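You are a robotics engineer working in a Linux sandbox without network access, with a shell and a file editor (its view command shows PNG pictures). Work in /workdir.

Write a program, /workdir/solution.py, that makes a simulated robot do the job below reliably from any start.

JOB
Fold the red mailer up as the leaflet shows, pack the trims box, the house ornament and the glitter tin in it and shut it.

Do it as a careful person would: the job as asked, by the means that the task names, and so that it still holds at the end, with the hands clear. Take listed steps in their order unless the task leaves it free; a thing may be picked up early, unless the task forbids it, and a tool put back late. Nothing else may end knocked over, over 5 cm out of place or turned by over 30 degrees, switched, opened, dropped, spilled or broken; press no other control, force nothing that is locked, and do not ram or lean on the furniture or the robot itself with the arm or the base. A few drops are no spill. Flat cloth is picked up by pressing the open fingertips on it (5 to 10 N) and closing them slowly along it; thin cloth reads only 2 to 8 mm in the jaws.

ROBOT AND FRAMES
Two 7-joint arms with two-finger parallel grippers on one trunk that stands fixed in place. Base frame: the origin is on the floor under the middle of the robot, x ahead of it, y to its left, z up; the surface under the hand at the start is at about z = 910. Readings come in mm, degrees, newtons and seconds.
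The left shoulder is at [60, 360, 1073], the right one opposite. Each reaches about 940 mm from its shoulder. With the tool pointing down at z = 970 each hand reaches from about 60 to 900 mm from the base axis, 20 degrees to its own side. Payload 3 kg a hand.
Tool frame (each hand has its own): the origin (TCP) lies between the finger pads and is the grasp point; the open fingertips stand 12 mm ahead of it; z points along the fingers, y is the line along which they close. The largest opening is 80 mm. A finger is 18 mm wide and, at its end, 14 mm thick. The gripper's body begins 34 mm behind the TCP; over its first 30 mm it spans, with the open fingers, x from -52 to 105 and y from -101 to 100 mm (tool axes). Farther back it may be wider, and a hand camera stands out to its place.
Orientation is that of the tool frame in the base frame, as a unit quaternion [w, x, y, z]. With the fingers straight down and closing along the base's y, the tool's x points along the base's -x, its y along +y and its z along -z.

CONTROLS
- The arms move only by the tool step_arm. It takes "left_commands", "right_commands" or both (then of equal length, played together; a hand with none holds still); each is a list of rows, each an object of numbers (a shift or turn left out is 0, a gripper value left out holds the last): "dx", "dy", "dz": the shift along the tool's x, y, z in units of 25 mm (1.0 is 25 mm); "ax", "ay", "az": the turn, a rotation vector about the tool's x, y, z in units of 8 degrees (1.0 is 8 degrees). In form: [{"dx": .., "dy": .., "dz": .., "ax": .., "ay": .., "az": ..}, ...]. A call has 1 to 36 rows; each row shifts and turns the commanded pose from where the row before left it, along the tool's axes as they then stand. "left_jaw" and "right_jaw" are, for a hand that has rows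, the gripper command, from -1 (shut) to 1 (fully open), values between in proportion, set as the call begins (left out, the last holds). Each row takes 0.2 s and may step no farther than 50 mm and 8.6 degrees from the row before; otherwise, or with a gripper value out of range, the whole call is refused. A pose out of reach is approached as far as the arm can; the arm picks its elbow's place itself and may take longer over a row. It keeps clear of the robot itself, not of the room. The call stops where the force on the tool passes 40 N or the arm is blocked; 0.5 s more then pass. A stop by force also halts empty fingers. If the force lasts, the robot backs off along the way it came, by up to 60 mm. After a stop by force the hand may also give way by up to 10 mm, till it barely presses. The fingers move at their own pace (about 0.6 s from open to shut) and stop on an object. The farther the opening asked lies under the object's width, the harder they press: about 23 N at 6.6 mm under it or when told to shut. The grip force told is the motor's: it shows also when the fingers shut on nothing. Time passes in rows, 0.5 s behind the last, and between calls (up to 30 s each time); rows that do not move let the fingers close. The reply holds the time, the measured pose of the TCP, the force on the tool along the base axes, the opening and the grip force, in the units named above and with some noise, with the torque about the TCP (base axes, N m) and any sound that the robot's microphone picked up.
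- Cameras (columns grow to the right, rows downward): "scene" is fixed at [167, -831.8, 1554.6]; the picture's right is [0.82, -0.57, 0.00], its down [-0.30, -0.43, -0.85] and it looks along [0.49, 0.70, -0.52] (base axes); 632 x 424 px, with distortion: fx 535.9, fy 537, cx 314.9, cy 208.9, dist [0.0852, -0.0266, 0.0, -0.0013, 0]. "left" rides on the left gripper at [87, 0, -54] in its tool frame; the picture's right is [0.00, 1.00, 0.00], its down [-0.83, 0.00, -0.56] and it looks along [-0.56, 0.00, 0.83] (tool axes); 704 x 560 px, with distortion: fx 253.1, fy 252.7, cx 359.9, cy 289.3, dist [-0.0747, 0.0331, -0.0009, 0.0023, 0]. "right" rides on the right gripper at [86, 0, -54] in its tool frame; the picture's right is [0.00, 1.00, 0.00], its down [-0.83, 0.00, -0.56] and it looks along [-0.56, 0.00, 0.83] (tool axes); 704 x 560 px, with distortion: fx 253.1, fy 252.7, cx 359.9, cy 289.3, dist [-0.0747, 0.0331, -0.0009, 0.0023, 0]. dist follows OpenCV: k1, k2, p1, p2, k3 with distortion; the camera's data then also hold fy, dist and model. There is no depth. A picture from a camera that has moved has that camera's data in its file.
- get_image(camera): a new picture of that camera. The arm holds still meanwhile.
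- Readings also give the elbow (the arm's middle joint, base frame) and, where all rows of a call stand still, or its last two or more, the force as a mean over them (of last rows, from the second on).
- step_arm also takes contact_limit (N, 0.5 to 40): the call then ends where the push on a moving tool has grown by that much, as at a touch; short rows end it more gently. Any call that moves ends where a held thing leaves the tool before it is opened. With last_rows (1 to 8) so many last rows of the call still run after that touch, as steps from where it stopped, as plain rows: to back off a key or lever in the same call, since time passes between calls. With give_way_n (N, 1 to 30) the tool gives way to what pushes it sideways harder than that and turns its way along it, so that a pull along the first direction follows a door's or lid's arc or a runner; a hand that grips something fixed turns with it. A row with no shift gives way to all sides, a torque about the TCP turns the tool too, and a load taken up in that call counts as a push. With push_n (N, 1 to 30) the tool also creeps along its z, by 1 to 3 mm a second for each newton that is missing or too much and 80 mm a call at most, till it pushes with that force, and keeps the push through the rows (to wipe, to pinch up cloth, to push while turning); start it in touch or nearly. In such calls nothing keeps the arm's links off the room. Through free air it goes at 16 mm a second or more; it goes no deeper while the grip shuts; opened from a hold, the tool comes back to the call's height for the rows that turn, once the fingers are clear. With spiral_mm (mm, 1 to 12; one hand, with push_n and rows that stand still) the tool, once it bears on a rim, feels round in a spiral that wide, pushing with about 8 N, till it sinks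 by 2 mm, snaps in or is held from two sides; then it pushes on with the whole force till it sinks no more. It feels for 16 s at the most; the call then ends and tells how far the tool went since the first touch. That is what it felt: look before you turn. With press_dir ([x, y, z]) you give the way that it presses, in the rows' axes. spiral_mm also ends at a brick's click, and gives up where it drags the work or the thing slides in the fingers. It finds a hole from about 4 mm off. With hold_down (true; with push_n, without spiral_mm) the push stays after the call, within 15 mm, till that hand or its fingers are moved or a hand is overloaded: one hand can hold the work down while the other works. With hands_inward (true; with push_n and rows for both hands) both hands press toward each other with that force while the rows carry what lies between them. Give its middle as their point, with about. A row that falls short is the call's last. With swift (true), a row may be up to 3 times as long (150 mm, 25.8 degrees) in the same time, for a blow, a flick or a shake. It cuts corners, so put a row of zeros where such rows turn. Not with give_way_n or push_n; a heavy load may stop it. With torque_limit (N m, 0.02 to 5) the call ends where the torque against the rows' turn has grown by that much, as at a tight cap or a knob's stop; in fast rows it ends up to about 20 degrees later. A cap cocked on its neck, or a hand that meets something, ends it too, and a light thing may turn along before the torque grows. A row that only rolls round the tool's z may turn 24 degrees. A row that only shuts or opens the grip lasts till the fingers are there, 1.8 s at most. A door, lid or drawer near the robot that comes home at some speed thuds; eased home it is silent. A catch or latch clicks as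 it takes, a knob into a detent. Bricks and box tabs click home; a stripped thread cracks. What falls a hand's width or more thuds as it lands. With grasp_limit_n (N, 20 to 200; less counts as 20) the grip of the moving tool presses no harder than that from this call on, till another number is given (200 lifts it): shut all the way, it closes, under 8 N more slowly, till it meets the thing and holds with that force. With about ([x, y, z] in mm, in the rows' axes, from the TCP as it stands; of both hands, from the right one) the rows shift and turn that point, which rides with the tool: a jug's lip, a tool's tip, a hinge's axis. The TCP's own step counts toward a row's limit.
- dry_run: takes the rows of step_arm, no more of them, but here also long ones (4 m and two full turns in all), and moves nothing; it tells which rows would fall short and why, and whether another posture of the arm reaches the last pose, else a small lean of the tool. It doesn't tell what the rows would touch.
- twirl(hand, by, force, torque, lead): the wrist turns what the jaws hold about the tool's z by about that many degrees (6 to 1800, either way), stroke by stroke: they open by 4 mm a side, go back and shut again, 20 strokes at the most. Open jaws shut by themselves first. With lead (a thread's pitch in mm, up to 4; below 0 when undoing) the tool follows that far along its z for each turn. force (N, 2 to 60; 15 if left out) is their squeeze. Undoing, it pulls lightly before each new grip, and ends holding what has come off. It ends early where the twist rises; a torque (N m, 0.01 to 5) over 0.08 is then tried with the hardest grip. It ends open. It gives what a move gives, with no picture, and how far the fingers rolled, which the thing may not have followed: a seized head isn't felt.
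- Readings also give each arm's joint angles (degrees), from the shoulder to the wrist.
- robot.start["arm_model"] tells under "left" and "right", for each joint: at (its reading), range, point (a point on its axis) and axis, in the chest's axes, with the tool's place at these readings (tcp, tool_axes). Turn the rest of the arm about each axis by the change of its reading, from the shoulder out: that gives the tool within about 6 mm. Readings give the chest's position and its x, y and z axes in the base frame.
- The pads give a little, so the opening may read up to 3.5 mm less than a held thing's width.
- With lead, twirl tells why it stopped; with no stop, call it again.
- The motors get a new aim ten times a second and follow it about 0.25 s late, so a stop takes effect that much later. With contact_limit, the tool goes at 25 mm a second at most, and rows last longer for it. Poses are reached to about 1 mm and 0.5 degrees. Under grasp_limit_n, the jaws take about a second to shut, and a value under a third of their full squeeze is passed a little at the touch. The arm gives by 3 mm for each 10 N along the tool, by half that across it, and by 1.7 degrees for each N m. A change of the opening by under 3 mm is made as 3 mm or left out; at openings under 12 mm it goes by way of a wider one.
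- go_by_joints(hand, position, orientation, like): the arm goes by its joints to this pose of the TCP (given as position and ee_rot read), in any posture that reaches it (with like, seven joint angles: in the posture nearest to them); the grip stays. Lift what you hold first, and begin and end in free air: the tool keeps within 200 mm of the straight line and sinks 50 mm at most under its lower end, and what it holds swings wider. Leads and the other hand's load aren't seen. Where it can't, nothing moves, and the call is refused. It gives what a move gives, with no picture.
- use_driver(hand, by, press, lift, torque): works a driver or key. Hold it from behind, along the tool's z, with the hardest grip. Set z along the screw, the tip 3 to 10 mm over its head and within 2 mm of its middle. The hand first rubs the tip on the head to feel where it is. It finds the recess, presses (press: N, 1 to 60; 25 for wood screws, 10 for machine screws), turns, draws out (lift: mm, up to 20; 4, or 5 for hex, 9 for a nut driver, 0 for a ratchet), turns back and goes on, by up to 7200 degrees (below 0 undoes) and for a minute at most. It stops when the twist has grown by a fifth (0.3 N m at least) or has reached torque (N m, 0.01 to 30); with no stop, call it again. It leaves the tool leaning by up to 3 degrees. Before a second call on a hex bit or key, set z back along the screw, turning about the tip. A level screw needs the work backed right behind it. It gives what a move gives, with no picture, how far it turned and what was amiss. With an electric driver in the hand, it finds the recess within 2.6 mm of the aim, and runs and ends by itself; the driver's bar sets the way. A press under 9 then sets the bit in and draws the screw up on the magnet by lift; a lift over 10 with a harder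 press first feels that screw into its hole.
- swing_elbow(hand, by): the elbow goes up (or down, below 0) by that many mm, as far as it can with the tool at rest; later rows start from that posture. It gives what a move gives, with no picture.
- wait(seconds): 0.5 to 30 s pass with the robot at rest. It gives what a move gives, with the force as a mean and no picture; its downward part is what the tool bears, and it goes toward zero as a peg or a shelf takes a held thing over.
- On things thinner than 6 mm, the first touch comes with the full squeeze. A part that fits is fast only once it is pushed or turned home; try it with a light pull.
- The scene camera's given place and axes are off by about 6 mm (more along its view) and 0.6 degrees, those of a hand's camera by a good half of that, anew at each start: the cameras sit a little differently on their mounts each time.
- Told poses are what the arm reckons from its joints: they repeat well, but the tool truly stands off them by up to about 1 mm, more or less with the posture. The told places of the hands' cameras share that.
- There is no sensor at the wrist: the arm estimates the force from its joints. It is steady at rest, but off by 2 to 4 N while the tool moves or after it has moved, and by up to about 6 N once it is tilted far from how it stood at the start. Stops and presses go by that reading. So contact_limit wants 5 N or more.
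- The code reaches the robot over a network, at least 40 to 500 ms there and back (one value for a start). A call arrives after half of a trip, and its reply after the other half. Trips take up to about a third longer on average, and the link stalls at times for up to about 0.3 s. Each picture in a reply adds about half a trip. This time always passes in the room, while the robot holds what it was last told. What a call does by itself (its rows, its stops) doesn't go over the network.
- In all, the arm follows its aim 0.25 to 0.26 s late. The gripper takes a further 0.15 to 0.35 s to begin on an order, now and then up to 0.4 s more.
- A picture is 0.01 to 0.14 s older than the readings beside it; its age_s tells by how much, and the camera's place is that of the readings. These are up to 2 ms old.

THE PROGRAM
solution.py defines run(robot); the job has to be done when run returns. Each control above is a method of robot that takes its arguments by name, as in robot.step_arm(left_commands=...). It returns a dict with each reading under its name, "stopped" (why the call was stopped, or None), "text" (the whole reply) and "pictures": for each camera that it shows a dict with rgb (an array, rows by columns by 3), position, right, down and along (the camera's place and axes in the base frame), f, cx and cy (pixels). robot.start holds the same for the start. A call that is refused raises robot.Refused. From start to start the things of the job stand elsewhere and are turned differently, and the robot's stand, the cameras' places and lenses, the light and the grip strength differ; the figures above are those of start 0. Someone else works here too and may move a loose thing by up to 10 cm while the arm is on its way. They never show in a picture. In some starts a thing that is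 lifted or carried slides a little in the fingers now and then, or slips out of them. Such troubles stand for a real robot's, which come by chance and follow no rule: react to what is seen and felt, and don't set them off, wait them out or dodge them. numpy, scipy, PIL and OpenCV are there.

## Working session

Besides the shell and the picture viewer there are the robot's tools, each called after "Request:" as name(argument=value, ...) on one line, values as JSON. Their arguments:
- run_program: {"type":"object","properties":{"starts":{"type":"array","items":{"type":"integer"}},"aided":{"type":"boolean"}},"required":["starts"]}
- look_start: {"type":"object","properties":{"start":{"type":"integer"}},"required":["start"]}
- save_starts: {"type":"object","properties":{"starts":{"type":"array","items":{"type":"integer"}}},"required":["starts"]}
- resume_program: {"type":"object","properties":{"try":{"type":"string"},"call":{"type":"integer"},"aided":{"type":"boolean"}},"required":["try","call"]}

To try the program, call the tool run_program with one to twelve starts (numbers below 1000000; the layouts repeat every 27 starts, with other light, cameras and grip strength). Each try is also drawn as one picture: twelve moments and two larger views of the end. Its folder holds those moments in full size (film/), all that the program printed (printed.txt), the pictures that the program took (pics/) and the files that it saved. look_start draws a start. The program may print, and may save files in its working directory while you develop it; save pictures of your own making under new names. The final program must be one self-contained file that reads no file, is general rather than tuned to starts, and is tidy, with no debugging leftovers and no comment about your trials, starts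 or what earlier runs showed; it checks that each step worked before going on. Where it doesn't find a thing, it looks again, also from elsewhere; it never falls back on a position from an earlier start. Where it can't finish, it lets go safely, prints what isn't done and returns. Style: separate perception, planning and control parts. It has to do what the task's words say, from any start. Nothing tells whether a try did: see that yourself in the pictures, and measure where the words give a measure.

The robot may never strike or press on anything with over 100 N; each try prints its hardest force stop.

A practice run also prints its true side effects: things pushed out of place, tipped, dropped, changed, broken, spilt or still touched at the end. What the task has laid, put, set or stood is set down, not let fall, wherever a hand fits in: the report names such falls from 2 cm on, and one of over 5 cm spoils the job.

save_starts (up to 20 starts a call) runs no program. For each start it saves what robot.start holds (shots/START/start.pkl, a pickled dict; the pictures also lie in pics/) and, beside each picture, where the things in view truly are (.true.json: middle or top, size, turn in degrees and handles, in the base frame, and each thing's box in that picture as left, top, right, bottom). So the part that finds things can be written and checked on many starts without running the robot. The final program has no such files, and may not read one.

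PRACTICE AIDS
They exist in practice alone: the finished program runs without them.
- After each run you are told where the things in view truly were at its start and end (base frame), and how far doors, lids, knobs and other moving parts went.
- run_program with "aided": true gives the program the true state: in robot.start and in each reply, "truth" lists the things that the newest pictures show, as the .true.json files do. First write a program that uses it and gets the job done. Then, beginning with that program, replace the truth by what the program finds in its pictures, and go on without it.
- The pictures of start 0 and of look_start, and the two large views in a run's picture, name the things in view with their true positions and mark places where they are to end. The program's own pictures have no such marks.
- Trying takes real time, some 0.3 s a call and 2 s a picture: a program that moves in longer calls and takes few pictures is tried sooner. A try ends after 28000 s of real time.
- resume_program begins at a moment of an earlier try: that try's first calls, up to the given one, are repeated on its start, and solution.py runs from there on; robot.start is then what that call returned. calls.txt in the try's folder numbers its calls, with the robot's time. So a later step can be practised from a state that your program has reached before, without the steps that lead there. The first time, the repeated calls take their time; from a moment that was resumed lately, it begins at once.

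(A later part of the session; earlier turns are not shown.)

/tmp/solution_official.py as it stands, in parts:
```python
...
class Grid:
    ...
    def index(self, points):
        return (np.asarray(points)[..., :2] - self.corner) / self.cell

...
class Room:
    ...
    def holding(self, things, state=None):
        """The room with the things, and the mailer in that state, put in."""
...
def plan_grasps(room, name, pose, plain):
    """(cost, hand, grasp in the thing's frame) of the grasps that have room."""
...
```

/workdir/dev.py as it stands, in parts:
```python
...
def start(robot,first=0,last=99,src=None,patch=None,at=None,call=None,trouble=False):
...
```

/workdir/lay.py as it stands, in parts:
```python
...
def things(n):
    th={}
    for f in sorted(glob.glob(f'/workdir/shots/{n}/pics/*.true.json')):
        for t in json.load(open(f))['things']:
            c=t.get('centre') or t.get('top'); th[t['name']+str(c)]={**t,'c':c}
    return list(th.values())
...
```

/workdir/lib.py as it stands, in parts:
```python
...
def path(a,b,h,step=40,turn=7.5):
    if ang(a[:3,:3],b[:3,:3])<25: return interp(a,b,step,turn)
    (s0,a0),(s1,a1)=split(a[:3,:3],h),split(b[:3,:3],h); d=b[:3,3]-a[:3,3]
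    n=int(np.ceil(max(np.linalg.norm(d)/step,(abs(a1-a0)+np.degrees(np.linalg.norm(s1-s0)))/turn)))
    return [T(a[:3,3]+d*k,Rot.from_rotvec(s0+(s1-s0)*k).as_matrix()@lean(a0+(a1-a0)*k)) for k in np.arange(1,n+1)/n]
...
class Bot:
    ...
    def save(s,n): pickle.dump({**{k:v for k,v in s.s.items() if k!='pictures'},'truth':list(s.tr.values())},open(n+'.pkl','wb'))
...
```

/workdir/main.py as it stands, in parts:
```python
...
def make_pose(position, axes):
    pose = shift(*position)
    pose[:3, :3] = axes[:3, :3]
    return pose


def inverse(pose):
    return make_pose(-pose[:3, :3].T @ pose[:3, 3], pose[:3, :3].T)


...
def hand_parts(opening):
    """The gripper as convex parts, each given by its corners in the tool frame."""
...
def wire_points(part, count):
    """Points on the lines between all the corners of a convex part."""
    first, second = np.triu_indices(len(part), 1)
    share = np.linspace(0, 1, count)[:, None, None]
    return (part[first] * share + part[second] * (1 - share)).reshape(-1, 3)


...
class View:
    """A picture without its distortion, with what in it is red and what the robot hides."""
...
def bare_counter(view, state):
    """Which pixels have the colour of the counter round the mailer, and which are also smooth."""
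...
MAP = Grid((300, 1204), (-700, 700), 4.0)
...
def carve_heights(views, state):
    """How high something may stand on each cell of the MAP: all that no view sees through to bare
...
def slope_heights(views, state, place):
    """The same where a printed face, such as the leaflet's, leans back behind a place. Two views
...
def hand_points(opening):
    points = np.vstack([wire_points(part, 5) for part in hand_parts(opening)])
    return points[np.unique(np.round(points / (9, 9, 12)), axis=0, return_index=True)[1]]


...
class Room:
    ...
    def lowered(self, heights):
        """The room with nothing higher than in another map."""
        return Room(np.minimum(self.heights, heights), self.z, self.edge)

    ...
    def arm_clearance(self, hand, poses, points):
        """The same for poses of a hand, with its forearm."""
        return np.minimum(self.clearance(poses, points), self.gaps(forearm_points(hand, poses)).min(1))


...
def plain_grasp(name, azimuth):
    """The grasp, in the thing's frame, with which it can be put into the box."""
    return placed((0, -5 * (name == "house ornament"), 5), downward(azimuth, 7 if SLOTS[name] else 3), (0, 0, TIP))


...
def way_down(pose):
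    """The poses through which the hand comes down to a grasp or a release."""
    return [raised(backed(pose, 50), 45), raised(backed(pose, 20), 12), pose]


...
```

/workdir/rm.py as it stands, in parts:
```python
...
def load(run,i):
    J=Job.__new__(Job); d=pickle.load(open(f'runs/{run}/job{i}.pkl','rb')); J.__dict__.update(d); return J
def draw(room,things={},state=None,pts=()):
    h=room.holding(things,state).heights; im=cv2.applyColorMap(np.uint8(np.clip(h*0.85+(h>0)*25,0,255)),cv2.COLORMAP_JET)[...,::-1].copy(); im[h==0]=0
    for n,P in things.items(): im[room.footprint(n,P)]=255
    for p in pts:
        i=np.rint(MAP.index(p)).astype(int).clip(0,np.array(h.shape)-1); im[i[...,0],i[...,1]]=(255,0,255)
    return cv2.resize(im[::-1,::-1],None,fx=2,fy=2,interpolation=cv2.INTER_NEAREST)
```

```bash
cd /workdir; cat > solution.py <<'E'
import sys; sys.path.insert(0,'/workdir')
import dev
def run(robot): dev.start(robot, last=1)
E
cat src/p3_things.py; cat rm.py
```

```text
def top_colours(name, x, y):
    """How a thing that lies on the dark counter looks from above, at these places on it."""
    white = (225, 225, 225)
    if name == "trims box":
        layers = [(True, (55, 105, 65)), ((y > -10) & (np.abs(x) < (32 - y) * 0.345), white),
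                  ((np.abs(x) < 19) & (np.abs(y + 24.5) < 4), (105, 145, 115))]
    elif name == "house ornament":
        column, row = np.abs(np.abs(x) - 13.7) < 7, np.abs(wrap(y - 3, 28.3)) < 7
        layers = [(True, (70, 70, 75)), (column | row, (125, 125, 125)), (column & row, white),
                  ((np.abs(x) < 5.5) & (y < -12), (150, 55, 60)),
                  ((np.abs(x) < 5.5) & (np.abs(y - 8) < 5.5), (215, 185, 100))]
    else:
        radius, angle = np.hypot(x, y), np.abs(wrap(bearing(x, y), 60))
        out, aside = radius * cos(angle), radius * sin(angle)
        twigs = (aside < 4) & ((np.abs(out - aside - 9) < 1) | (np.abs(out - aside - 13) < 0.7))
        layers = [(True, (55, 85, 160)), ((radius < 18) & ((aside < 0.9) | twigs), white)]
    colours = np.full((*x.shape, 3), 50, np.float32)
    for where, colour in layers:
        colours[where & (depth_in(THINGS[name], x, y) > 0)] = colour
    return colours


def depth_in(outline, x, y):
    """How far places lie inside a convex, counter-clockwise outline."""
    outline = np.array(outline, float)
    sides = np.roll(outline, -1, 0) - outline
    sides /= np.linalg.norm(sides, axis=1, keepdims=True)
    return np.min([dx * (y - b) - dy * (x - a) for (a, b), (dx, dy) in zip(outline, sides)], 0)


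def features(rgb):
    """Brightness and, weighted more, two colour differences."""
    return (rgb @ np.array([[0.33, 1.5, -0.5], [0.33, -1.5, -0.5], [0.33, 0, 1]])).astype(np.float32)


def detail(view, points, state):
    """How many pixels of the view a square mm of a level face at the points fills."""
    to_eye = view.pose(state)[:3, 3] - points
    return view.focal.prod() * np.maximum(to_eye[..., 2], 0) / np.linalg.norm(to_eye, axis=-1) ** 3


def in_sight(view, points, state):
    """Which points neither the robot nor the mailer hides."""
    eye = view.pose(state)[:3, 3]
    clear = RIMS.depths(panel_poses(state), eye, points - eye) > 1
    return clear & (sample(view.shown, view.project(points, state)) > 0.99)


def search_things(views, state, names, grid, z):
    """Looks for the things' tops at that height. Gives the likeliest poses of each thing's foot."""
    points, blend, weights = grid.points(z), 0, 1e-9
    for view in views:
        pixels = view.project(points, state)
        weight = (sample(view.shown, pixels) * detail(view, points, state) ** 2)[..., None]
        blend, weights = blend + weight * sample(view.rgb, pixels), weights + weight
    seen = cv2.GaussianBlur(features(blend / weights), (0, 0), 2 / grid.cell)
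    patch = Grid((-16 * grid.cell, 17 * grid.cell), (-16 * grid.cell, 17 * grid.cell), grid.cell)
    found = {}
    for name in names:
        yaws, scores = np.arange(0, 60 if name == "glitter tin" else 360, 12), []
        for yaw in yaws:
            x, y, _ = np.moveaxis(apply(turn("z", -yaw), patch.points(0)), -1, 0)
            pattern = cv2.GaussianBlur(features(top_colours(name, x, y)), (0, 0), 2 / grid.cell)
            mask = np.float32(depth_in(THINGS[name], x, y) > -7)
            pattern = (pattern - pattern[mask > 0].mean(0)) * mask[..., None]
            sums, squares = (cv2.filter2D(image, -1, mask) for image in (seen, seen ** 2))
            spread = np.sqrt(np.maximum(squares - sums ** 2 / mask.sum(), 0).sum(-1) + 100 * mask.sum())
            match = sum(cv2.filter2D(seen[..., k], -1, pattern[..., k]) for k in range(3))
            scores.append(match / spread / np.linalg.norm(pattern))
        best = np.max(scores, 0)
        peaks = np.argwhere(best == ndimage.maximum_filter(best, int(30 / grid.cell)))
        peaks = peaks[np.argsort(-best[tuple(peaks.T)])[:3]]
        found[name] = [flat_pose(*grid.place(peak), z - THING_HEIGHT,
                                 yaws[np.argmax([score[tuple(peak)] for score in scores])]) for peak in peaks]
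    return found


def fit_thing(views, state, name, pose, spread=(10, 10, 0, 0, 0, 15)):
    """Fits a thing's pose to the views, as freely as the spread (three shifts, three turns) says.
    Gives the pose and how well its top matches, from 0 to 1."""
    grid = Grid((-42, 42.1), (-42, 42.1), 0.5)
    inside = depth_in(THINGS[name], grid.x, grid.y)[::3, ::3] > 2
    points = grid.points(THING_HEIGHT)[::3, ::3][inside]
    pattern = cv2.GaussianBlur(features(top_colours(name, grid.x, grid.y)), (0, 0), 2.4)[::3, ::3][inside]

    def standard(values, use):
        """Without the even slope that glare adds, and of unit spread."""
        ramps = points[use] / 20
        values = values - ramps @ np.linalg.lstsq(ramps, values, rcond=None)[0]
        return values.ravel() / np.sqrt((values ** 2).sum(1).mean() + 25)

    def moved(change):
        values = [change.get(k, 0.0) for k in range(6)]
        return pose @ make_pose(values[:3], Rotation.from_rotvec(values[3:], True).as_matrix())

    def pairs(change):
        for view, use in usable:
            pixels = view.project(apply(moved(change), points[use]), state)
            yield standard(features(sample(view.rgb, pixels)), use), standard(pattern[use], use)

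    def misses(change):
        return np.concatenate([seen - wanted for seen, wanted in pairs(change)])

    usable = [(view, in_sight(view, apply(pose, points), state)) for view in views]
    usable = [(view, use) for view, use in usable if use.mean() > 0.5]
    sharpness = [detail(view, pose[:3, 3], state) * use.mean() ** 4 for view, use in usable]
    usable = [pair for pair, sharp in zip(usable, sharpness) if sharp > max(sharpness) / 3]
    if not usable:
        return pose, 0.0
    spread = {k: value for k, value in enumerate(spread) if value}
    change = prior = dict.fromkeys(spread, 0.0)
    for _ in range(9):
        change, _ = solve(misses, change, prior, spread, 1.5, nudge=0.4)
    return moved(change), max(np.corrcoef(*pair)[0, 1] for pair in pairs(change))


def body_points(name):
    return np.array([(x, y, z) for x, y in THINGS[name] for z in (0, THING_HEIGHT)], float)


def rests(name):
    """The poses in which a fallen thing can lie over the origin: face down, or on an edge along x."""
    outline = np.array(THINGS[name], float)
    yield turn("y", 180, (0, 0, THING_HEIGHT / 2))
    for a, b in list(zip(outline, np.roll(outline, -1, 0)))[:1 if name == "glitter tin" else 3]:
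        pose = turn("x", 90) @ turn("z", -bearing(*(b - a)))
        points = apply(pose, body_points(name))
        yield shift(*-(points.min(0) + points.max(0) * (1, 1, 0)) / (2, 2, 1)) @ pose


def colour_mask(view, name):
    """The pixels that may show a thing from any side: those of its own colour, and white ones."""
    r, g, b = cv2.split(view.rgb)
    white = (view.rgb.min(-1) > 1.7 * np.median(view.rgb.min(-1)[view.red < 0.5])) & (view.red < 0.5)
    tint = {"trims box": (g - np.maximum(r, b)) / (g + 12), "glitter tin": (b - np.maximum(r, g)) / (b + 12)}
    own = tint[name] > 0.16 if name in tint else white
    return [cv2.morphologyEx(np.uint8(mask * view.shown), cv2.MORPH_CLOSE, np.ones((5, 5)))
            for mask in (own, own | white)]


def search_fallen(views, state, name, ways):
    """Looks for a thing by its colour and its silhouettes alone, as it rests in one of these ways. Gives
    how well they match, from 0 to 1, the level pose under it and how it rests on that."""
    z = state["z"]
    masks, body = [colour_mask(view, name) for view in views], body_points(name)

    def match(place, rest):
        scores = []
        for view, (own, mask) in zip(views, masks):
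            pixels = view.project(apply(flat_pose(*place[:2], z, place[2]) @ rest, body), state)
            if sample(view.shown, pixels).mean() > 0.8:
                corner = np.maximum(pixels.min(0).astype(int) - 8, 0)
                window = tuple(map(slice, corner[::-1], pixels.max(0).astype(int)[::-1] + 9))
                inside = cv2.fillConvexPoly(np.zeros_like(mask[window]),
                                            cv2.convexHull(np.int32((pixels - corner) * 8)), 1, shift=3)
                near = cv2.dilate(inside, np.ones((11, 11)))
                union = (inside * view.shown[window] + (near - inside) * mask[window]).sum()
                scores.append((inside & mask[window]).sum() / union * min(3 * own[window][inside > 0].mean(), 1))
        return sum(scores) / (len(scores) + 0.1)

    guesses = []
    for view, (own, _) in zip(views, masks):
        _, _, blobs, middles = cv2.connectedComponentsWithStats(own)
        eye, rays = view.pose(state)[:3, 3], view.rays(middles[1:], state)
        for area, ray in zip(blobs[1:, cv2.CC_STAT_AREA], rays):
            distance = (z + 20 - eye[2]) / min(ray[2], -0.01)
            if distance < 700 and 500 < area * distance ** 2 / view.focal.prod() < 9000:
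                guesses += [((*(eye + ray * distance)[:2], yaw), rest) for yaw in range(0, 360, 30) for rest in ways]
    best = (0.0, None, None)
    for place, rest in sorted(guesses, key=lambda guess: -match(*guess))[:12]:
        for step in (12, 8, 6, 4, 3, 2, 1.5, 1):
            place = max((place + step * np.array(way) for way in itertools.product((0, -1, 1), repeat=3)),
                        key=lambda option: match(option, rest))
        best = max(best, (match(place, rest), flat_pose(*place[:2], z, place[2]), rest), key=lambda fit: fit[0])
    return best


def bare_counter(view, state):
    """Which pixels have the colour of the counter round the mailer, and which are also smooth."""
    ring = apply(mailer_pose(state), [(280 * cos(a), 70 + 260 * sin(a), 0) for a in range(0, 360, 3)])
    ring = view.project(ring, state)
    colours = sample(view.rgb, ring)[sample(view.shown, ring) > 0.99]
    if len(colours) < 15:
        return np.zeros((2, *view.shown.shape), np.float32)
    level = colours.mean(1)
    relative = (view.rgb + 10) / (np.median(colours[level <= np.percentile(level, 70)], 0) + 10)
    plain = (relative.max(-1) < 1.9) & (np.ptp(relative, axis=-1) < 0.22 * relative.mean(-1))
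    shade = np.log(relative.mean(-1))
    rough = np.abs(cv2.GaussianBlur(shade, (0, 0), 0.8) - cv2.GaussianBlur(shade, (0, 0), 3))
    smooth = cv2.GaussianBlur(rough, (0, 0), 3) < 0.02
    return np.float32([plain * view.shown, (plain & smooth) * view.shown])


def find_counter_edge(views, state):
    """The counter's front edge as (x at y = 0, x per y), or None. Seen from over the counter it is
    a long line of change, with bare counter behind it, that keeps its place from view to view."""
    grid = Grid((200, 760), (-400, 520), 2.0)
    slopes = np.arange(-0.06, 0.061, 0.003)
    lines = 0
    for view in views:
        pixels = grid.pixels(view, state["z"], state)
        colours = np.log(cv2.GaussianBlur(sample(view.rgb, pixels), (7, 1), 0) + 15)
        change = np.minimum(np.linalg.norm(np.gradient(colours, axis=0), axis=-1), 0.2)
        blank = cv2.dilate(sample(view.red, pixels), np.ones((9, 9))) > 0.5
        plain = sample(bare_counter(view, state)[0], pixels)
        foreign = sample(view.shown, pixels) * (1 - plain) * ~blank
        behind = np.roll(cv2.blur(plain, (1, 9)), -8, 0) * (1 - np.roll(cv2.blur(foreign, (1, 61)), -34, 0)) ** 2
        change *= (sample(view.shown, pixels) > 0.99) & ~blank & (grid.x < view.pose(state)[0, 3] - 10)
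        change *= behind * np.minimum(detail(view, grid.points(state["z"]), state), 0.5)
        shears = [np.array([[1, 0, 0], [k, 1, k * grid.corner[1] / grid.cell]]) for k in slopes]
        sums = np.array([cv2.warpAffine(change, shear, change.shape[::-1],
                                        flags=cv2.WARP_INVERSE_MAP + cv2.INTER_LINEAR).sum(1) for shear in shears])
        lines = lines + np.sqrt(np.maximum(sums - ndimage.median_filter(sums, (1, 15)), 0) + 0.5) - np.sqrt(0.5)
    k, row = np.unravel_index(lines[:, 2:-2].argmax(), lines[:, 2:-2].shape)
    peak = lines[k, row:row + 5]
    if peak.max() < 2:
        return None
    return grid.corner[0] + grid.cell * np.average(row + np.arange(5), weights=peak ** 2), slopes[k]


MAP = Grid((300, 1204), (-700, 700), 4.0)
LEVELS = np.array([3, 12, 24, 40, 60, 85, 110, 150, 200, 260])


def carve_heights(views, state):
    """How high something may stand on each cell of the MAP: all that no view sees through to bare
    counter."""
    grid = Grid((302, 1200), (-698, 700), 2 * MAP.cell)
    points = np.array([grid.points(state["z"] + level) for level in LEVELS])
    open_ground, free = np.zeros(grid.x.shape, bool), np.zeros(points.shape[:-1], bool)
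    for view in views:
        plain, smooth = bare_counter(view, state)
        pixels = view.project(points, state)
        open_ground |= sample(cv2.erode(plain, np.ones((3, 3))), pixels[0]) > 0.99
        free |= sample(smooth, pixels) > 0.99
        free[LEVELS > 100] |= sample(cv2.erode(plain, np.ones((7, 7))), pixels[LEVELS > 100]) > 0.99
    open_ground |= ndimage.binary_dilation(grid.cover(blank_outlines(mailer_pose(state))))
    heights = np.concatenate([[0], LEVELS[1:], [500]])[np.cumprod(~free, 0).sum(0)]
    return np.where(ndimage.binary_dilation(~open_ground), heights, 0.0).repeat(2, 0).repeat(2, 1)


def slope_heights(views, state, place):
    """The same where a printed face, such as the leaflet's, leans back behind a place. Two views
    show such a face alike only if it is taken to lie where it does."""
    greys = [np.log(view.rgb.mean(-1) + 20) for view in views]
    prints = [(cv2.GaussianBlur(grey, (0, 0), 1.5) - cv2.GaussianBlur(grey, (0, 0), 6)) * view.shown
              for grey, view in zip(greys, views)]

    def likeness(y, height, face, pool):
        foot, skew, lean = face
        points = np.stack([foot + skew * (y - place[1]) + lean * height, y, state["z"] + height], -1)
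        a, b = (sample(image, view.project(points, state)) for image, view in zip(prints, views))
        return pool(a * b) / np.sqrt((pool(a * a) + 1e-3) * (pool(b * b) + 1e-3))

    patch = np.meshgrid(place[1] + np.arange(-120, 121, 6), np.arange(10, 151, 5.0))
    face, steps = np.array([place[0] + 110, 0, 0.6]), np.array([7, 0.08, 0.16])
    for counts in ((13, 3, 2), (2, 2, 2), (2, 2, 2), (2, 2, 2)):
        options = face + steps * list(itertools.product(*(range(-count, count + 1) for count in counts)))
        face, steps = max(options, key=lambda option: likeness(*patch, option, np.mean)), steps / 2
    behind = MAP.x - face[0] - face[1] * (MAP.y - place[1])
    heights = np.maximum(behind, 0) / max(face[2], 0.1)
    alike = likeness(MAP.y, heights, face, partial(ndimage.gaussian_filter, sigma=24 / MAP.cell)) > 0.6
    return np.where(alike & (behind > -20) & (likeness(*patch, face, np.mean) > 0.6), heights + 10, 500)
"""rm.load(run,i) -> job ; rm.draw(job) -> map picture"""
import pickle,cv2
from main import *
np.set_printoptions(precision=1,suppress=True,linewidth=200)
def load(run,i):
    J=Job.__new__(Job); d=pickle.load(open(f'runs/{run}/job{i}.pkl','rb')); J.__dict__.update(d); return J
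def draw(room,things={},state=None,pts=()):
    h=room.holding(things,state).heights; im=cv2.applyColorMap(np.uint8(np.clip(h*0.85+(h>0)*25,0,255)),cv2.COLORMAP_JET)[...,::-1].copy(); im[h==0]=0
    for n,P in things.items(): im[room.footprint(n,P)]=255
    for p in pts:
        i=np.rint(MAP.index(p)).astype(int).clip(0,np.array(h.shape)-1); im[i[...,0],i[...,1]]=(255,0,255)
    return cv2.resize(im[::-1,::-1],None,fx=2,fy=2,interpolation=cv2.INTER_NEAREST)
```

Request:
run_program(starts=[96], aided=true)

```text
start 96: the program ran to its end; ended at 25 s after 19 calls; force stops 0; side effects: none; picture: runs/147_start96/film.png
truly, at the start (base frame, mm): red mailer middle [728.0, 101.0, 911.0], turned 65.0 degrees; trims box middle [853.0, -226.0, 919.0], turned -95.0 degrees; red mailer inside top [724.0, 103.0, 913.0], turned 65.0 degrees; house ornament middle [662.0, -224.0, 919.0], turned 85.0 degrees; glitter tin middle [771.0, -134.0, 919.0], turned 156.0 degrees; window wall middle [542.0, -340.0, 949.0], turned -135.0 degrees; window wall middle [572.0, -370.0, 949.0], turned -135.0 degrees; red door gable middle [602.0, -400.0, 975.0], turned -135.0 degrees; red mailer right lid wing middle [618.0, 276.0, 911.0], turned to 0.0 degrees (shut 90.0, open 0.0); blue window gable middle [631.0, -429.0, 975.0], turned -135.0 degrees; snowy tree middle [665.0, -307.0, 957.0], turned -90.0 degrees; wall holder middle [587.0, -385.0, 919.0], turned -135.0 degrees; red mailer lid middle [570.0, 175.0, 911.0], turned to -0.0 degrees (shut 90.0, open 0.0); red mailer right back ear middle [700.0, 245.0, 911.0], turned to 0.0 degrees (shut 90.0, open 0.0); red mailer back wall middle [648.0, 138.0, 911.0], turned to -0.0 degrees (shut 90.0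, open 0.0); red mailer tuck flap middle [495.0, 210.0, 911.0], turned to -0.0 degrees (shut 90.0, open 0.0)
truly, at the end (base frame, mm): red mailer middle [728.0, 101.0, 911.0], turned 65.0 degrees; trims box middle [853.0, -226.0, 919.0], turned -95.0 degrees; red mailer inside top [724.0, 103.0, 913.0], turned 65.0 degrees; house ornament middle [662.0, -224.0, 919.0], turned 85.0 degrees; glitter tin middle [771.0, -134.0, 919.0], turned 156.0 degrees; dishwasher tablet middle [720.0, 410.0, 917.0], turned -66.0 degrees; red mailer right lid wing middle [618.0, 276.0, 911.0], turned to 0.0 degrees (shut 90.0, open 0.0); dishwasher tablet middle [735.0, 470.0, 917.0], turned -78.0 degrees; red mailer right back ear middle [700.0, 245.0, 911.0], turned to 0.0 degrees (shut 90.0, open 0.0); window wall middle [542.0, -340.0, 949.0], turned -135.0 degrees; window wall middle [572.0, -370.0, 949.0], turned -135.0 degrees; dishwasher tablet middle [720.0, 530.0, 917.0], turned -90.0 degrees; red door gable middle [602.0, -400.0, 975.0], turned -135.0 degrees; red mailer right inner wall middle [816.0, 288.0, 911.0], turned to 0.0 degrees (shut 90.0, open 0.0); red mailer right wall top middle [800.0, 255.0, 911.0], turned to 0.0 degrees (shut 90.0, open 0.0); red mailer lid middle [570.0, 175.0, 911.0], turned to -0.0 degrees (shut 90.0, open 0.0)
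truly, parts that move: red mailer right lid wing turns from 90 (shut) to 0 (open) degrees: 0 at the start, 0 to 0 on the way, 0 at the end; red mailer lid turns from 90 (shut) to 0 (open) degrees: -0 at the start, -0 to -0 on the way, -0 at the end; red mailer right back ear turns from 90 (shut) to 0 (open) degrees: 0 at the start, 0 to 0 on the way, 0 at the end; red mailer back wall turns from 90 (shut) to 0 (open) degrees: -0 at the start, -0 to -0 on the way, -0 at the end; red mailer tuck flap turns from 90 (shut) to 0 (open) degrees: -0 at the start, -0 to -0 on the way, -0 at the end; red mailer left wall top turns from 90 (shut) to 0 (open) degrees: 0 at the start, 0 to 0 on the way, 0 at the end; red mailer left outer wall turns from 90 (shut) to 0 (open) degrees: -0 at the start, -0 to -0 on the way, -0 at the end; red mailer left inner wall turns from 90 (shut) to 0 (open) degrees: 0 at the start, 0 to 0 on the way, 0 at the end
```

```bash
cd /workdir; ls runs/147_start96; cat > t41.py <<'E'
import sys,pickle
from rm import *
run=sys.argv[1]
J=load(run,1)
R=J.room
for cx,cy in ((665,-307),(718,-360)):
    i=np.rint(MAP.index(np.array([cx,cy,0.]))).astype(int)
    print(R.heights[i[0]-8:i[0]+9:2,i[1]-8:i[1]+9:2].astype(int))
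print(J.world.things['house ornament'][:3,3])
from PIL import Image
Image.fromarray(draw(R,J.world.things,J.world.state)).save('m1.png')
E
python t41.py 147_start96; grep -n "survey.pkl" -B8 -A5 dev.py
```

```text
calls.txt
film
film.png
job0.pkl
job1.pkl
log.txt
pics
printed.txt
solution.py
survey.pkl
views.pkl
[[ 85 110   0   0   0   0   0   0   0]
 [ 60   0   0   0   0   0   0   0   0]
 [  0   0   0   0   0   0   0   0   0]
 [  0   0   0 110 110 110 110   0   0]
 [  0   0   0 110 110 110 110   0   0]
 [  0   0   0 110 110 110  85   0   0]
 [  0   0   0 110 110 110   0   0   0]
 [  0   0   0   0 110   0   0   0   0]
 [  0   0   0   0   0   0   0   0   0]]
[[ 40   0   0   0   0   0   0   0   0]
 [  0   0   0   0   0   0   0   0   0]
 [  0   0   0 110 110 110 110   0   0]
 [  0   0 110 110 110 110 110  85   0]
 [  0   0   0 110 110 110 110   0   0]
 [  0   0   0   0 110 110 110   0   0]
 [  0   0   0   0   0  85   0   0   0]
 [  0   0   0   0   0   0   0   0   0]
 [  0   0   0   0   0   0   0   0   0]]
[ 661.3 -222.1  910. ]
91-        if i>=last: break
92-        log('== %d %s call %d t=%.0f'%(i,name,p.n,job.arms.reading['t']))
93-        if trouble and i==first:
94-            def step(step=step):
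95-                if not job.setbacks: raise Trouble('resumed')
96-                step()
97-        try: ok=job.attempt(name,step)
98-        except Exception: log(traceback.format_exc()); raise
99:        if i==0 and p.raw: pickle.dump((p.raw,p.all),open('survey.pkl','wb')); p.raw=None
100-        if not ok: log('== FAILED',name); return job
101-    log('== END call %d t=%.0f'%(p.n,job.arms.reading['t']))
102-    return job
```

```bash
cd /workdir; cat > solution.py <<'E'
import sys; sys.path.insert(0,'/workdir')
import dev
def run(robot): dev.start(robot, last=10)
E
cat src/p8_run.py; grep -n "def pack" -A48 src/p7_fold.py
```

```text
def run(robot):
    job = Job(robot)
    steps = job.steps()
    for index, (name, step) in enumerate(steps):
        if not job.attempt(name, step):
            job.give_up()
            print("Not done:", "; ".join(name for name, _ in steps[index:]))
            return
    print("The mailer is folded, packed and shut.")
257:    def pack(self, name):
258-        world = self.world
259-        if self.setbacks:
260-            for hand in SIDES:
261-                self.stand_by(hand)
262-            self.look()
263-            self.seek(name)
264-        if not self.is_packed(name):
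265-            self.begin()
266-            self.put_in(name)
267-        world.packed[name] = inverse(world.mailer) @ world.things[name]
268-        self.look()
269-
270-    def put_in(self, name):
271-        """Lays a thing in its slot; or in the middle, on top, if another has slipped out of its own."""
272-        arms, world = self.arms, self.world
273-        strays = sum(abs(pose[0, 3] - SLOT_U * SLOTS[other]) > 9 for other, pose in world.packed.items())
274-        side = 0 if strays else SLOTS[name]
275-        hand, grasp = self.pick_up(name, plain=True)
276-        facing = turn("z", -90 - yaw_of(grasp))
277-        end = world.mailer @ raised(slot_pose(side), (0, 3, 20)[strays]) @ facing @ grasp
278-        inward = -side * world.mailer[:3, 0]
279-
280-        def over(height, way):
281-            return shift(*inward * way) @ raised(end, height)
282-
283-        self.carry(hand, name, grasp, shift(*-20 * world.mailer[:3, 1]) @ over(95, 12), over(84, 12))
284-        self.check_place(*SIDES)
285-        arms.move({hand: [over(12, 8), over(2, 0), end]}, step=12, carrying=True)
286-        width = arms.opening(hand)
287-        arms.move({hand: [end] * 4}, {hand: width + 7})
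288-        world.things[name] = world.mailer @ shift(SLOT_U * side, 3, CARD) @ facing
289-        arms.forget(hand)
290-        if side:                                 # the inner finger nudges it out, to make room for the third
291-            arms.move({hand: [end, end, over(0, -1.5), over(0, -3), over(0, -3)]}, {hand: width - 1})
292-            arms.move({hand: [over(0, 1.5)] * 2}, {hand: width + 5})
293-        arms.move({hand: [over(25, 6), over(90, 12), over(90, 12)]}, step=15)
294-        arms.forget(hand)
295-        if not world.track_thing([arms.view(hand)], name) or not self.is_packed(name):
296-            raise Trouble(f"the {name} isn't seen in the box")
297-
298-    def is_packed(self, name):
299-        u, v, _ = apply(inverse(self.world.mailer), self.world.things[name][:3, 3])
300-        return abs(u) < OUTER_U - 20 and abs(v) < BACK_V - 15
301-
302-    def fold_wings(self):
303-        self.work_pose = self.room.handy_pose(min(self.work_pose[1, 3], 100))
304-        self.begin()
305-        for hand in ("left", "right"):
```

Request:
run_program(starts=[96], aided=true)

```text
start 96: the program ran to its end; ended at 885 s after 595 calls; force stops 0; side effects: none; picture: runs/148_start96/film.png
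truly, at the start (base frame, mm): red mailer middle [728.0, 101.0, 911.0], turned 65.0 degrees; trims box middle [853.0, -226.0, 919.0], turned -95.0 degrees; red mailer inside top [724.0, 103.0, 913.0], turned 65.0 degrees; house ornament middle [662.0, -224.0, 919.0], turned 85.0 degrees; glitter tin middle [771.0, -134.0, 919.0], turned 156.0 degrees; window wall middle [542.0, -340.0, 949.0], turned -135.0 degrees; window wall middle [572.0, -370.0, 949.0], turned -135.0 degrees; red door gable middle [602.0, -400.0, 975.0], turned -135.0 degrees; red mailer right lid wing middle [618.0, 276.0, 911.0], turned to 0.0 degrees (shut 90.0, open 0.0); blue window gable middle [631.0, -429.0, 975.0], turned -135.0 degrees; snowy tree middle [665.0, -307.0, 957.0], turned -90.0 degrees; wall holder middle [587.0, -385.0, 919.0], turned -135.0 degrees; red mailer lid middle [570.0, 175.0, 911.0], turned to -0.0 degrees (shut 90.0, open 0.0); red mailer right back ear middle [700.0, 245.0, 911.0], turned to 0.0 degrees (shut 90.0, open 0.0); red mailer back wall middle [648.0, 138.0, 911.0], turned to -0.0 degrees (shut 90.0, open 0.0); red mailer tuck flap middle [495.0, 210.0, 911.0], turned to -0.0 degrees (shut 90.0, open 0.0)
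truly, at the end (base frame, mm): red mailer middle [624.0, 142.0, 911.0], turned -90.0 degrees; trims box middle [628.0, 196.0, 922.0], turned -92.0 degrees; red mailer inside top [628.0, 142.0, 913.0], turned -90.0 degrees; house ornament middle [630.0, 88.0, 922.0], turned -88.0 degrees; glitter tin middle [756.0, -161.0, 919.0], turned 150.0 degrees; red mailer left lid wing middle [679.0, 254.0, 1032.0], turned to -0.4 degrees (shut 90.0, open 0.0); red mailer right lid wing middle [681.0, 30.0, 1032.0], turned to -0.9 degrees (shut 90.0, open 0.0); red mailer right wall top middle [625.0, 47.0, 980.0], turned to 88.6 degrees (shut 90.0, open 0.0); red mailer left wall top middle [624.0, 237.0, 980.0], turned to 89.2 degrees (shut 90.0, open 0.0); red mailer left front ear middle [593.0, 237.0, 944.0], turned to 89.5 degrees (shut 90.0, open 0.0); red mailer right front ear middle [594.0, 47.0, 944.0], turned to 89.5 degrees (shut 90.0, open 0.0); red mailer tuck flap middle [680.0, 142.0, 1115.0], turned to 1.2 degrees (shut 90.0, open 0.0); red mailer left outer wall middle [624.0, 240.0, 946.0], turned to 89.6 degrees (shut 90.0, open 0.0); red mailer right outer wall middle [625.0, 43.0, 946.0], turned to 89.6 degrees (shut 90.0, open 0.0); red mailer left inner wall middle [624.0, 233.0, 946.0], turned to 90.2 degrees (shut 90.0, open 0.0); red mailer right inner wall middle [625.0, 51.0, 946.0], turned to 90.8 degrees (shut 90.0, open 0.0)
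truly, parts that move: red mailer right lid wing turns from 90 (shut) to 0 (open) degrees: 0 at the start, -1.1 to 1.1 on the way, -0.9 at the end; red mailer lid turns from 90 (shut) to 0 (open) degrees: -0 at the start, -0.2 to 7.6 on the way, 0.2 at the end; red mailer right back ear turns from 90 (shut) to 0 (open) degrees: 0 at the start, -27 to 135 on the way, 89.5 at the end; red mailer back wall turns from 90 (shut) to 0 (open) degrees: -0 at the start, -0.1 to 148.3 on the way, 89.2 at the end; red mailer tuck flap turns from 90 (shut) to 0 (open) degrees: -0 at the start, -0 to 1.6 on the way, 1.2 at the end; red mailer left wall top turns from 90 (shut) to 0 (open) degrees: 0 at the start, 0 to 99.5 on the way, 89.2 at the end; red mailer left outer wall turns from 90 (shut) to 0 (open) degrees: -0 at the start, -1.4 to 90.3 on the way, 89.6 at the end; red mailer left inner wall turns from 90 (shut) to 0 (open) degrees: 0 at the start, -0.1 to 110.8 on the way, 90.2 at the end
```

```bash
cd /workdir; cat runs/148_start96/log.txt | cut -c1-200 | tail -40; cat > t41.py <<'E'
import sys,pickle
from rm import *
run=sys.argv[1]
for k in (1,2,8,9,10):
    J=load(run,k)
    R=J.room
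    cx,cy=665,-307
    i=np.rint(MAP.index(np.array([cx,cy,0.]))).astype(int)
    print(k); print(R.heights[i[0]-4:i[0]+7:2,i[1]-4:i[1]+7:2].astype(int))
    if k==9:
        n='house ornament'
        print(J.world.things[n][:3,3])
        for c,h,g in plan_grasps(R.holding({},J.world.state),n,J.world.things[n],True): print(c,h,(J.world.things[n]@g)[:3].round(1).tolist())
E
python t41.py 148_start96
```

```text
  .#550 t=816 pick_up>grip:1946 r p[ 675 -220  957] F[-1  0 -1] w70.5 g0  | [20 30 -8 92  2 74 -8]
 #551 house ornament True [ 660 -223   86] err (array([-1.9,  1.3,  0. ,  1.3]), 0) [366.6  35.9   9. ]
  .#552 t=819 pick_up>grip:1948 r p[ 669 -222  926] F[ 0 -1 -1] w70.5 g0  | [20 31 -8 95  2 70 -8]
  .#553 t=821 pick_up>grip:1949 r p[ 669 -222  926] F[ 0  0 -2] w49.2 g38  HELD[ 2.5 -0.5  7.6] tilt 0 | [20 31 -8 95  2 70 -8]
  .#554 MOVED house ornament [ 665 -224  919  111] -> [ 671 -222  951  111    0] since 553
  .#554 t=822 pick_up>grip:1950 r p[ 674 -221  957] F[-1  0 -2] w49.2 g38  HELD[1.5 0.1 6.9] tilt 0 | [20 30 -8 92  2 74 -8]
  .#558 MOVED house ornament [ 671 -222  951  111] -> [ 641 -193  951  160    0] since 554
  .#558 t=827 park>carry:2005 r p[ 642 -189  958] F[ 1 -1 -3] w49.2 g38  HELD[ 2.  -0.7  7.9] tilt 0 | [ 21  22  -2 104 -12  64 -44]
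  .#559 MOVED house ornament [ 641 -193  951  160] -> [ 640 -197  920  160    0] since 558
  .#559 t=828 pick_up>park:2020 r p[ 641 -193  926] F[0 0 0] w49.2 g38  HELD[ 2.2 -0.3  6.6] tilt 0 | [ 20  24  -2 106 -12  61 -43]
  .#560 t=830 pick_up>park:2021 r p[ 641 -193  926] F[0 0 0] w70.3 g0  | [ 20  24  -2 106 -12  61 -43]
  .#562 t=832 park>come_over:1912 r p[ 646 -181 1018] F[ 1  0 -1] w70.3 g0  | [ 21  20  -1  98 -12  73 -45]
 #563 house ornament True [ 638 -198  159] err (array([-1.6, -0.7,  0. , -0.5]), 0) [339.5  14.    9. ]
  .#564 t=835 stand_by>travel:1799 l p[ 431  390 1201] F[-1  1  0] w30.4 g0  | [ -3 -34  -1 132  -1  82  -4]
  .#567 t=842 pick_up>come_over:1912 r p[ 643 -186 1022] F[-1  0 -2] w70.3 g0  | [ -39   33   68  103  -37   73 -209]
 #568 house ornament True [ 640 -197  160] err (array([-0.2,  0.1,  0. ,  0.2]), 0) [339.5  14.    9. ]
  .#570 t=844 pick_up>grip:1946 r p[ 642 -188  958] F[ 0  0 -1] w70.3 g0  | [ -37   37   63  106  -42   67 -207]
 #571 house ornament True [ 640 -197  160] err (array([-0. ,  0.4,  0. , -0. ]), 0) [339.5  14.    9. ]
  .#572 t=846 pick_up>grip:1948 r p[ 641 -191  928] F[-1  0 -1] w70.3 g0  | [ -35   39   61  108  -44   64 -206]
  .#573 t=849 pick_up>grip:1949 r p[ 641 -191  928] F[-1  0 -1] w49.2 g38  HELD[-5.6 -0.2  9.3] tilt 0 | [ -35   39   61  108  -44   64 -206]
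  .#574 MOVED house ornament [ 639 -197  919  160] -> [ 640 -194  951  160    0] since 573
  .#574 t=850 pick_up>grip:1950 r p[ 643 -189  959] F[-1 -1 -3] w49.2 g38  HELD[-5.  -0.6  8.6] tilt 0 | [ -37   37   63  106  -41   67 -207]
  .#577 MOVED house ornament [ 640 -194  951  160] -> [ 606 -147  950  -53   22] since 574
  .#577 t=859 put_in>carry:2005 r p[ 601 -147  959] F[ 0 -2 -4] w49.2 g38  HELD[-5.3  0.1  8.9] tilt 22 | [ -2  18  30 115 -33  58  10]
  .#579 MOVED house ornament [ 606 -147  950  -53] -> [ 628  106 1017  -90   20] since 577
  .#579 t=864 put_in>carry:2005 r p[ 621  109 1025] F[ 2  0 -4] w49.2 g38  HELD[-5.7 -0.1  8.8] tilt 20 | [ 30  48  28  57 -38  91  53]
 #581 check put_in 0.64 [0.  0.9 0. ] true [-0.9 -0.4 -0.2]
  .#583 MOVED house ornament [ 628  106 1017  -90] -> [629  95 933 -90  20] since 581
  .#583 t=868 pack>put_in:2372 r p[623  98 941] F[ 0 -1 -1] w49.2 g38  HELD[-4.9  0.2  9.1] tilt 20 | [ 26  50  28  67 -40  82  58]
  #584 INBOX house ornament [50.  5.  1.]
  .#584 t=870 pack>put_in:2374 r p[623  98 941] F[ 0  0 -1] w56.2 g0  | [ 26  50  28  67 -40  82  58]
  #585 INBOX house ornament [54.  6.  2.]
  .#585 t=871 pack>put_in:2378 r p[622  95 941] F[ 0  0 -1] w48.3 g0  HELD[-5.1  0.1 21.1] tilt 0 | [ 26  49  28  68 -40  81  58]
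  .#586 t=873 pack>put_in:2379 r p[622 100 941] F[ 0 -2 -2] w54.1 g0  HELD[-5.1 -4.2 22.7] tilt 0 | [ 26  50  28  67 -40  82  58]
  .#588 t=876 pack>put_in:2380 r p[ 622  109 1031] F[ 1  0 -3] w54.1 g0  | [ 30  48  28  56 -38  92  53]
 #589 house ornament True [630  88 -88] err (array([ 0.5,  0.4,  0. , -0.1]), 0) [54.5  4.9 12. ]
  .#591 t=881 look>retire:1707 r p[ 516  -17 1146] F[ 1  0 -3] w54.1 g0  | [ 16 -13  21 134  21  25 -24]
  .#593 t=885 look>retire:1707 l p[ 514  303 1144] F[0 0 2] w30.4 g0  | [ 15 -31 -12 147  26  40 -58]
 #595 pack>look 0.84 [625 142 -90] err [0.9 0.4 0.2]
== END call 595 t=885
1
[[  0   0   0 110   0   0]
 [110 110 110 110 110   0]
 [110 110 110 110 110   0]
 [  0 110 110 110  85   0]
 [  0 110 110 110   0   0]
 [  0   0 110   0   0   0]]
2
[[  0   0   0 110   0   0]
 [110 110 110 110 110   0]
 [110 110 110 110 110   0]
 [  0 110 110 110  85   0]
 [  0 110 110 110   0   0]
 [  0   0 110   0   0   0]]
8
[[  0   0   0 110   0   0]
 [110 110 110 110 110   0]
 [110 110 110 110 110   0]
 [  0 110 110 110  85   0]
 [  0 110 110 110   0   0]
 [  0   0 110   0   0   0]]
9
[[  0   0   0   0   0   0]
 [  0   0   0 110   0   0]
 [  0 110 110 110 110   0]
 [  0 110 110 110  85   0]
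 [  0 110 110 110   0   0]
 [  0   0 110   0   0   0]]
[ 661.3 -222.3  910. ]
10
[[  0   0   0   0   0   0]
 [  0   0   0 110   0   0]
 [  0 110 110 110 110   0]
 [  0 110 110 110   0   0]
 [  0 110 110 110   0   0]
 [  0   0 110   0   0   0]]
```

```bash
cd /workdir; grep -n "^class View" -A62 src/p2_see.py; grep -n "def wire_points" -A10 src/p*.py; grep -n "def hand_parts" -A22 src/p*.py; python - <<'E'
import glob,json
for f in sorted(glob.glob('runs/145_start96/pics/*_right.json')):
    j=json.load(open(f)); p=j['position']
    if p[0]>740: print(f[-14:],p,j['along'])
E
grep -n "def attempt" -B2 -A42 src/p7_fold.py
```

```text
16:class View:
17-    """A picture without its distortion, with what in it is red and what the robot hides."""
18-
19-    def __init__(self, camera, picture, hands):
20-        """hands: name: (pose, opening, elbow) at the time of the picture."""
21-        self.camera = camera
22-        self.focal = np.array([picture["f"], picture.get("fy", picture["f"])])
23-        self.centre = np.array([picture["cx"], picture["cy"]])
24-        axes = np.column_stack([picture[key] for key in ("right", "down", "along")])
25-        self.told = make_pose(picture["position"], Rotation.from_matrix(axes).as_matrix())
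26-        lens = np.diag([*self.focal, 1.0])
27-        lens[:2, 2] = self.centre
28-        distortion = np.array(picture.get("dist", np.zeros(5)), float)
29-        rgb = np.asarray(picture["rgb"], np.float32)
30-        self.rgb = cv2.GaussianBlur(cv2.undistort(rgb, lens, distortion), (0, 0), 0.6)
31-        covered = cv2.undistort(np.ones(rgb.shape[:2], np.float32), lens, distortion) > 0.99
32-        shown = (covered & ~self._robot_mask(hands)).astype(np.uint8)
33-        self.shown = cv2.erode(shown, np.ones((7, 7)), borderValue=0).astype(np.float32)
34-        r, g, b = cv2.split(self.rgb)
35-        self.red_level = np.maximum(np.minimum(r - g, r - 2 * g + b), 0)
36-        self.red = np.clip((self.red_level / (r + 12) - 0.12) / 0.3, 0, 1)
37-
38-    def pose(self, state):
39-        """The camera's pose, corrected by the mount errors that the state holds."""
40-        error = [state.get(key, 0.0) for key in MOUNT_KEYS[self.camera]]
41-        return self.told @ make_pose(error[:3], Rotation.from_rotvec(error[3:], True).as_matrix())
42-
43-    def project(self, points, state):
44-        """Pixels of base frame points; those behind the camera land far outside."""
45-        local = apply(inverse(self.pose(state)), points)
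46-        pixels = local[..., :2] / np.maximum(local[..., 2:], 1) * self.focal + self.centre
47-        return np.where(local[..., 2:] > 5, np.clip(pixels, -9000, 9000), -9000)
48-
49-    def rays(self, pixels, state):
50-        local = np.concatenate([(pixels - self.centre) / self.focal, np.ones_like(pixels[:, :1])], 1)
51-        return local @ self.pose(state)[:3, :3].T
52-
53-    def _robot_mask(self, hands):
54-        mask = np.zeros(self.rgb.shape[:2], np.uint8)
55-        cube = np.array(corners((-55, 55), (-55, 55), (-55, 55)))
56-        for name, (pose, opening, elbow) in hands.items():
57-            parts = [apply(pose, part) for part in hand_parts(opening)]
58-            if name == self.camera:
59-                parts = parts[:1] + parts[6:]
60-            else:
61-                parts.append(np.vstack([apply(pose, (0, 0, -WRIST)) + cube, elbow + cube]))
62-            for part in parts:
63-                pixels = self.project(wire_points(part, 9), {})
64-                pixels = pixels[pixels[:, 0] > -9000]
65-                if len(pixels) > 2:
66-                    cv2.fillConvexPoly(mask, cv2.convexHull(pixels.astype(np.int32)), 1)
67-        margin = 5 if self.camera == "scene" else 17
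68-        return cv2.dilate(mask, np.ones((margin, margin))) > 0
69-
70-
71-class Rims:
72-    """Points along the rims of all panels, and the panels' outlines as half planes."""
73-
74-    def __init__(self, spacing=5.0):
75-        points, normals, panel, self.planes = [], [], [], []
76-        for index, (*_, outline) in enumerate(PANELS.values()):
77-            outline = np.array(outline, float)
78-            planes = []
src/p1_model.py:218:def wire_points(part, count):
src/p1_model.py-219-    """Points on the lines between all the corners of a convex part."""
src/p1_model.py-220-    first, second = np.triu_indices(len(part), 1)
src/p1_model.py-221-    share = np.linspace(0, 1, count)[:, None, None]
src/p1_model.py-222-    return (part[first] * share + part[second] * (1 - share)).reshape(-1, 3)
src/p1_model.py-223-
src/p1_model.py:200:def hand_parts(opening):
src/p1_model.py-201-    """The gripper as convex parts, each given by its corners in the tool frame."""
src/p1_model.py-202-    parts = [
src/p1_model.py-203-        corners((-19, 19), (-101, 101), (-34,)) + corners((-26, 26), (-98, 98), (-100,)),
src/p1_model.py-204-        corners((-34, 34), (-90, 90), (-105, -150)),
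src/p1_model.py-205-        corners((-52, -26), (-17, 17), (-45, -82)),
src/p1_model.py-206-        [(x, y, z) for x, z in ((78, -61), (96, -48), (110, -69), (91, -83)) for y in (-14, 14)],
src/p1_model.py-207-        [(x, y, z) for x, z in ((26, -90), (26, -102), (82, -66), (86, -78)) for y in (-6, 6)],
src/p1_model.py-208-        [(45 * cos(a), 45 * sin(a), z) for a in range(0, 360, 45) for z in (-105, -WRIST - 50)],
src/p1_model.py-209-    ]
src/p1_model.py-210-    for s in (1, -1):
src/p1_model.py-211-        pad, back = s * opening / 2, s * (opening / 2 + FINGER)
src/p1_model.py-212-        waist = corners((-HALF_FINGER, HALF_FINGER), (pad, back), (-8,))
src/p1_model.py-213-        parts.append(waist + corners((-HALF_FINGER, HALF_FINGER), (pad, back), (TIP,)))
src/p1_model.py-214-        parts.append(waist + corners((-10.5, 10.5), (pad + 2 * s, back + 12 * s), (-34,)))
src/p1_model.py-215-    return [np.array(part, float) for part in parts]
src/p1_model.py-216-
src/p1_model.py-217-
src/p1_model.py-218-def wire_points(part, count):
src/p1_model.py-219-    """Points on the lines between all the corners of a convex part."""
src/p1_model.py-220-    first, second = np.triu_indices(len(part), 1)
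src/p1_model.py-221-    share = np.linspace(0, 1, count)[:, None, None]
src/p1_model.py-222-    return (part[first] * share + part[second] * (1 - share)).reshape(-1, 3)
057_right.json [811.1, -88.7, 1038.5] [-0.4933, 0.2707, -0.8267]
065_right.json [748.5, -104.3, 978.7] [-0.4215, 0.3749, -0.8257]
504_right.json [827.6, -285.4, 1266.1] [0.0166, -0.0071, -0.9998]
508_right.json [829.2, -187.5, 1263.7] [0.0084, -0.0035, -1.0]
519_right.json [743.7, -220.2, 978.4] [0.81, -0.0387, -0.5852]
399-                ("shut the lid", self.shut_lid)]
400-
401:    def attempt(self, name, step):
402-        """Does a step. After a trouble the hands go back to free air and the step begins anew, with
403-        a new look. Tells whether it got done."""
404-        self.cramps = 0
405-        for self.setbacks in range(self.TRIES):
406-            try:
407-                step()
408-                return True
409-            except Trouble as trouble:
410-                print(f"Trying to {name}: {trouble}.")
411-                self.cramps += isinstance(trouble, OutOfReach)
412-                self.arms.go_back()
413-        return False
414-
415-    def give_up(self):
416-        """Leaves the hands open and clear of everything."""
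417-        for hand in SIDES:
418-            with suppress(Trouble):
419-                self.arms.set_jaws(hand, OPEN)
420-                self.stand_by(hand)
```

```bash
cd /workdir; cat > t42.py <<'E'
import sys,pickle,json
from rm import *
from PIL import Image
import main
J=load('148_start96',8)
st=J.world.state
cam=make_pose((86,0,-54),np.column_stack([(0,1,0),(-0.83,0,-0.56),(-0.56,0,0.83)]))
vs=[]
for n in ('504','508'):
    j=json.load(open(f'runs/145_start96/pics/{n}_right.json')); j['rgb']=np.array(Image.open(f'runs/145_start96/pics/{n}_right.png').convert('RGB'))
    C=make_pose(j['position'],np.column_stack([j[k] for k in ('right','down','along')]))
    vs.append(View('right',j,{'right':(C@inverse(cam),70,np.array([200,-300,1350.]))}))
a=carve_heights(vs,st); b=slope_heights(vs,st,J.world.things['trims box'][:2,3])
i=np.rint(MAP.index(np.array([665,-307,0.]))).astype(int)
for h in (J.room.heights,a,b): print(h[i[0]-4:i[0]+7:2,i[1]-4:i[1]+7:2].astype(int))
R=J.room.lowered(np.minimum(a,b))
n='house ornament'
for c,h,g in plan_grasps(R.holding({},st),n,J.world.things[n],True): print(c,h,(J.world.things[n]@g)[:3].round(1).tolist(), R.arm_clearance(h,way_down(J.world.things[n]@g),hand_points(70)))
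print(len(hand_points(70)))
for cnt in (7,9,11):
    p=np.vstack([wire_points(part,cnt) for part in hand_parts(70)]); p=p[np.unique(np.round(p/(9,9,12)),axis=0,return_index=True)[1]]
    print(cnt,len(p),[R.arm_clearance('right',way_down(J.world.things[n]@plain_grasp(n,e)),p) for e in (-90,90)])
pl=[np.uint8(np.hstack([v.rgb,np.stack([bare_counter(v,st)[0]*255,bare_counter(v,st)[1]*255,v.shown*80],-1)])) for v in vs]
Image.fromarray(np.vstack(pl)).save('m1.png')
E
python t42.py
```

```text
[[  0   0   0 110   0   0]
 [110 110 110 110 110   0]
 [110 110 110 110 110   0]
 [  0 110 110 110  85   0]
 [  0 110 110 110   0   0]
 [  0   0 110   0   0   0]]
[[500 500 500 500 500   0]
 [500 500 500 500 500   0]
 [500 500 500 500   0   0]
 [500 500 500   0   0   0]
 [500 500 500   0   0   0]
 [500 500 500   0   0   0]]
[[500 500 500 500 500 500]
 [500 500 500 500 500 500]
 [500 500 500 500 500 500]
 [500 500 500 500 500 500]
 [500 500 500 500 500 500]
 [500 500 500 500 500 500]]
671
7 879 [array([16.5,  0. ,  0. ]), array([16.5,  0. ,  0. ])]
9 1039 [array([16.5,  0. ,  0. ]), array([16.5,  0. ,  0. ])]
11 1180 [array([16.5,  0. ,  0. ]), array([16.5,  0. ,  0. ])]
```

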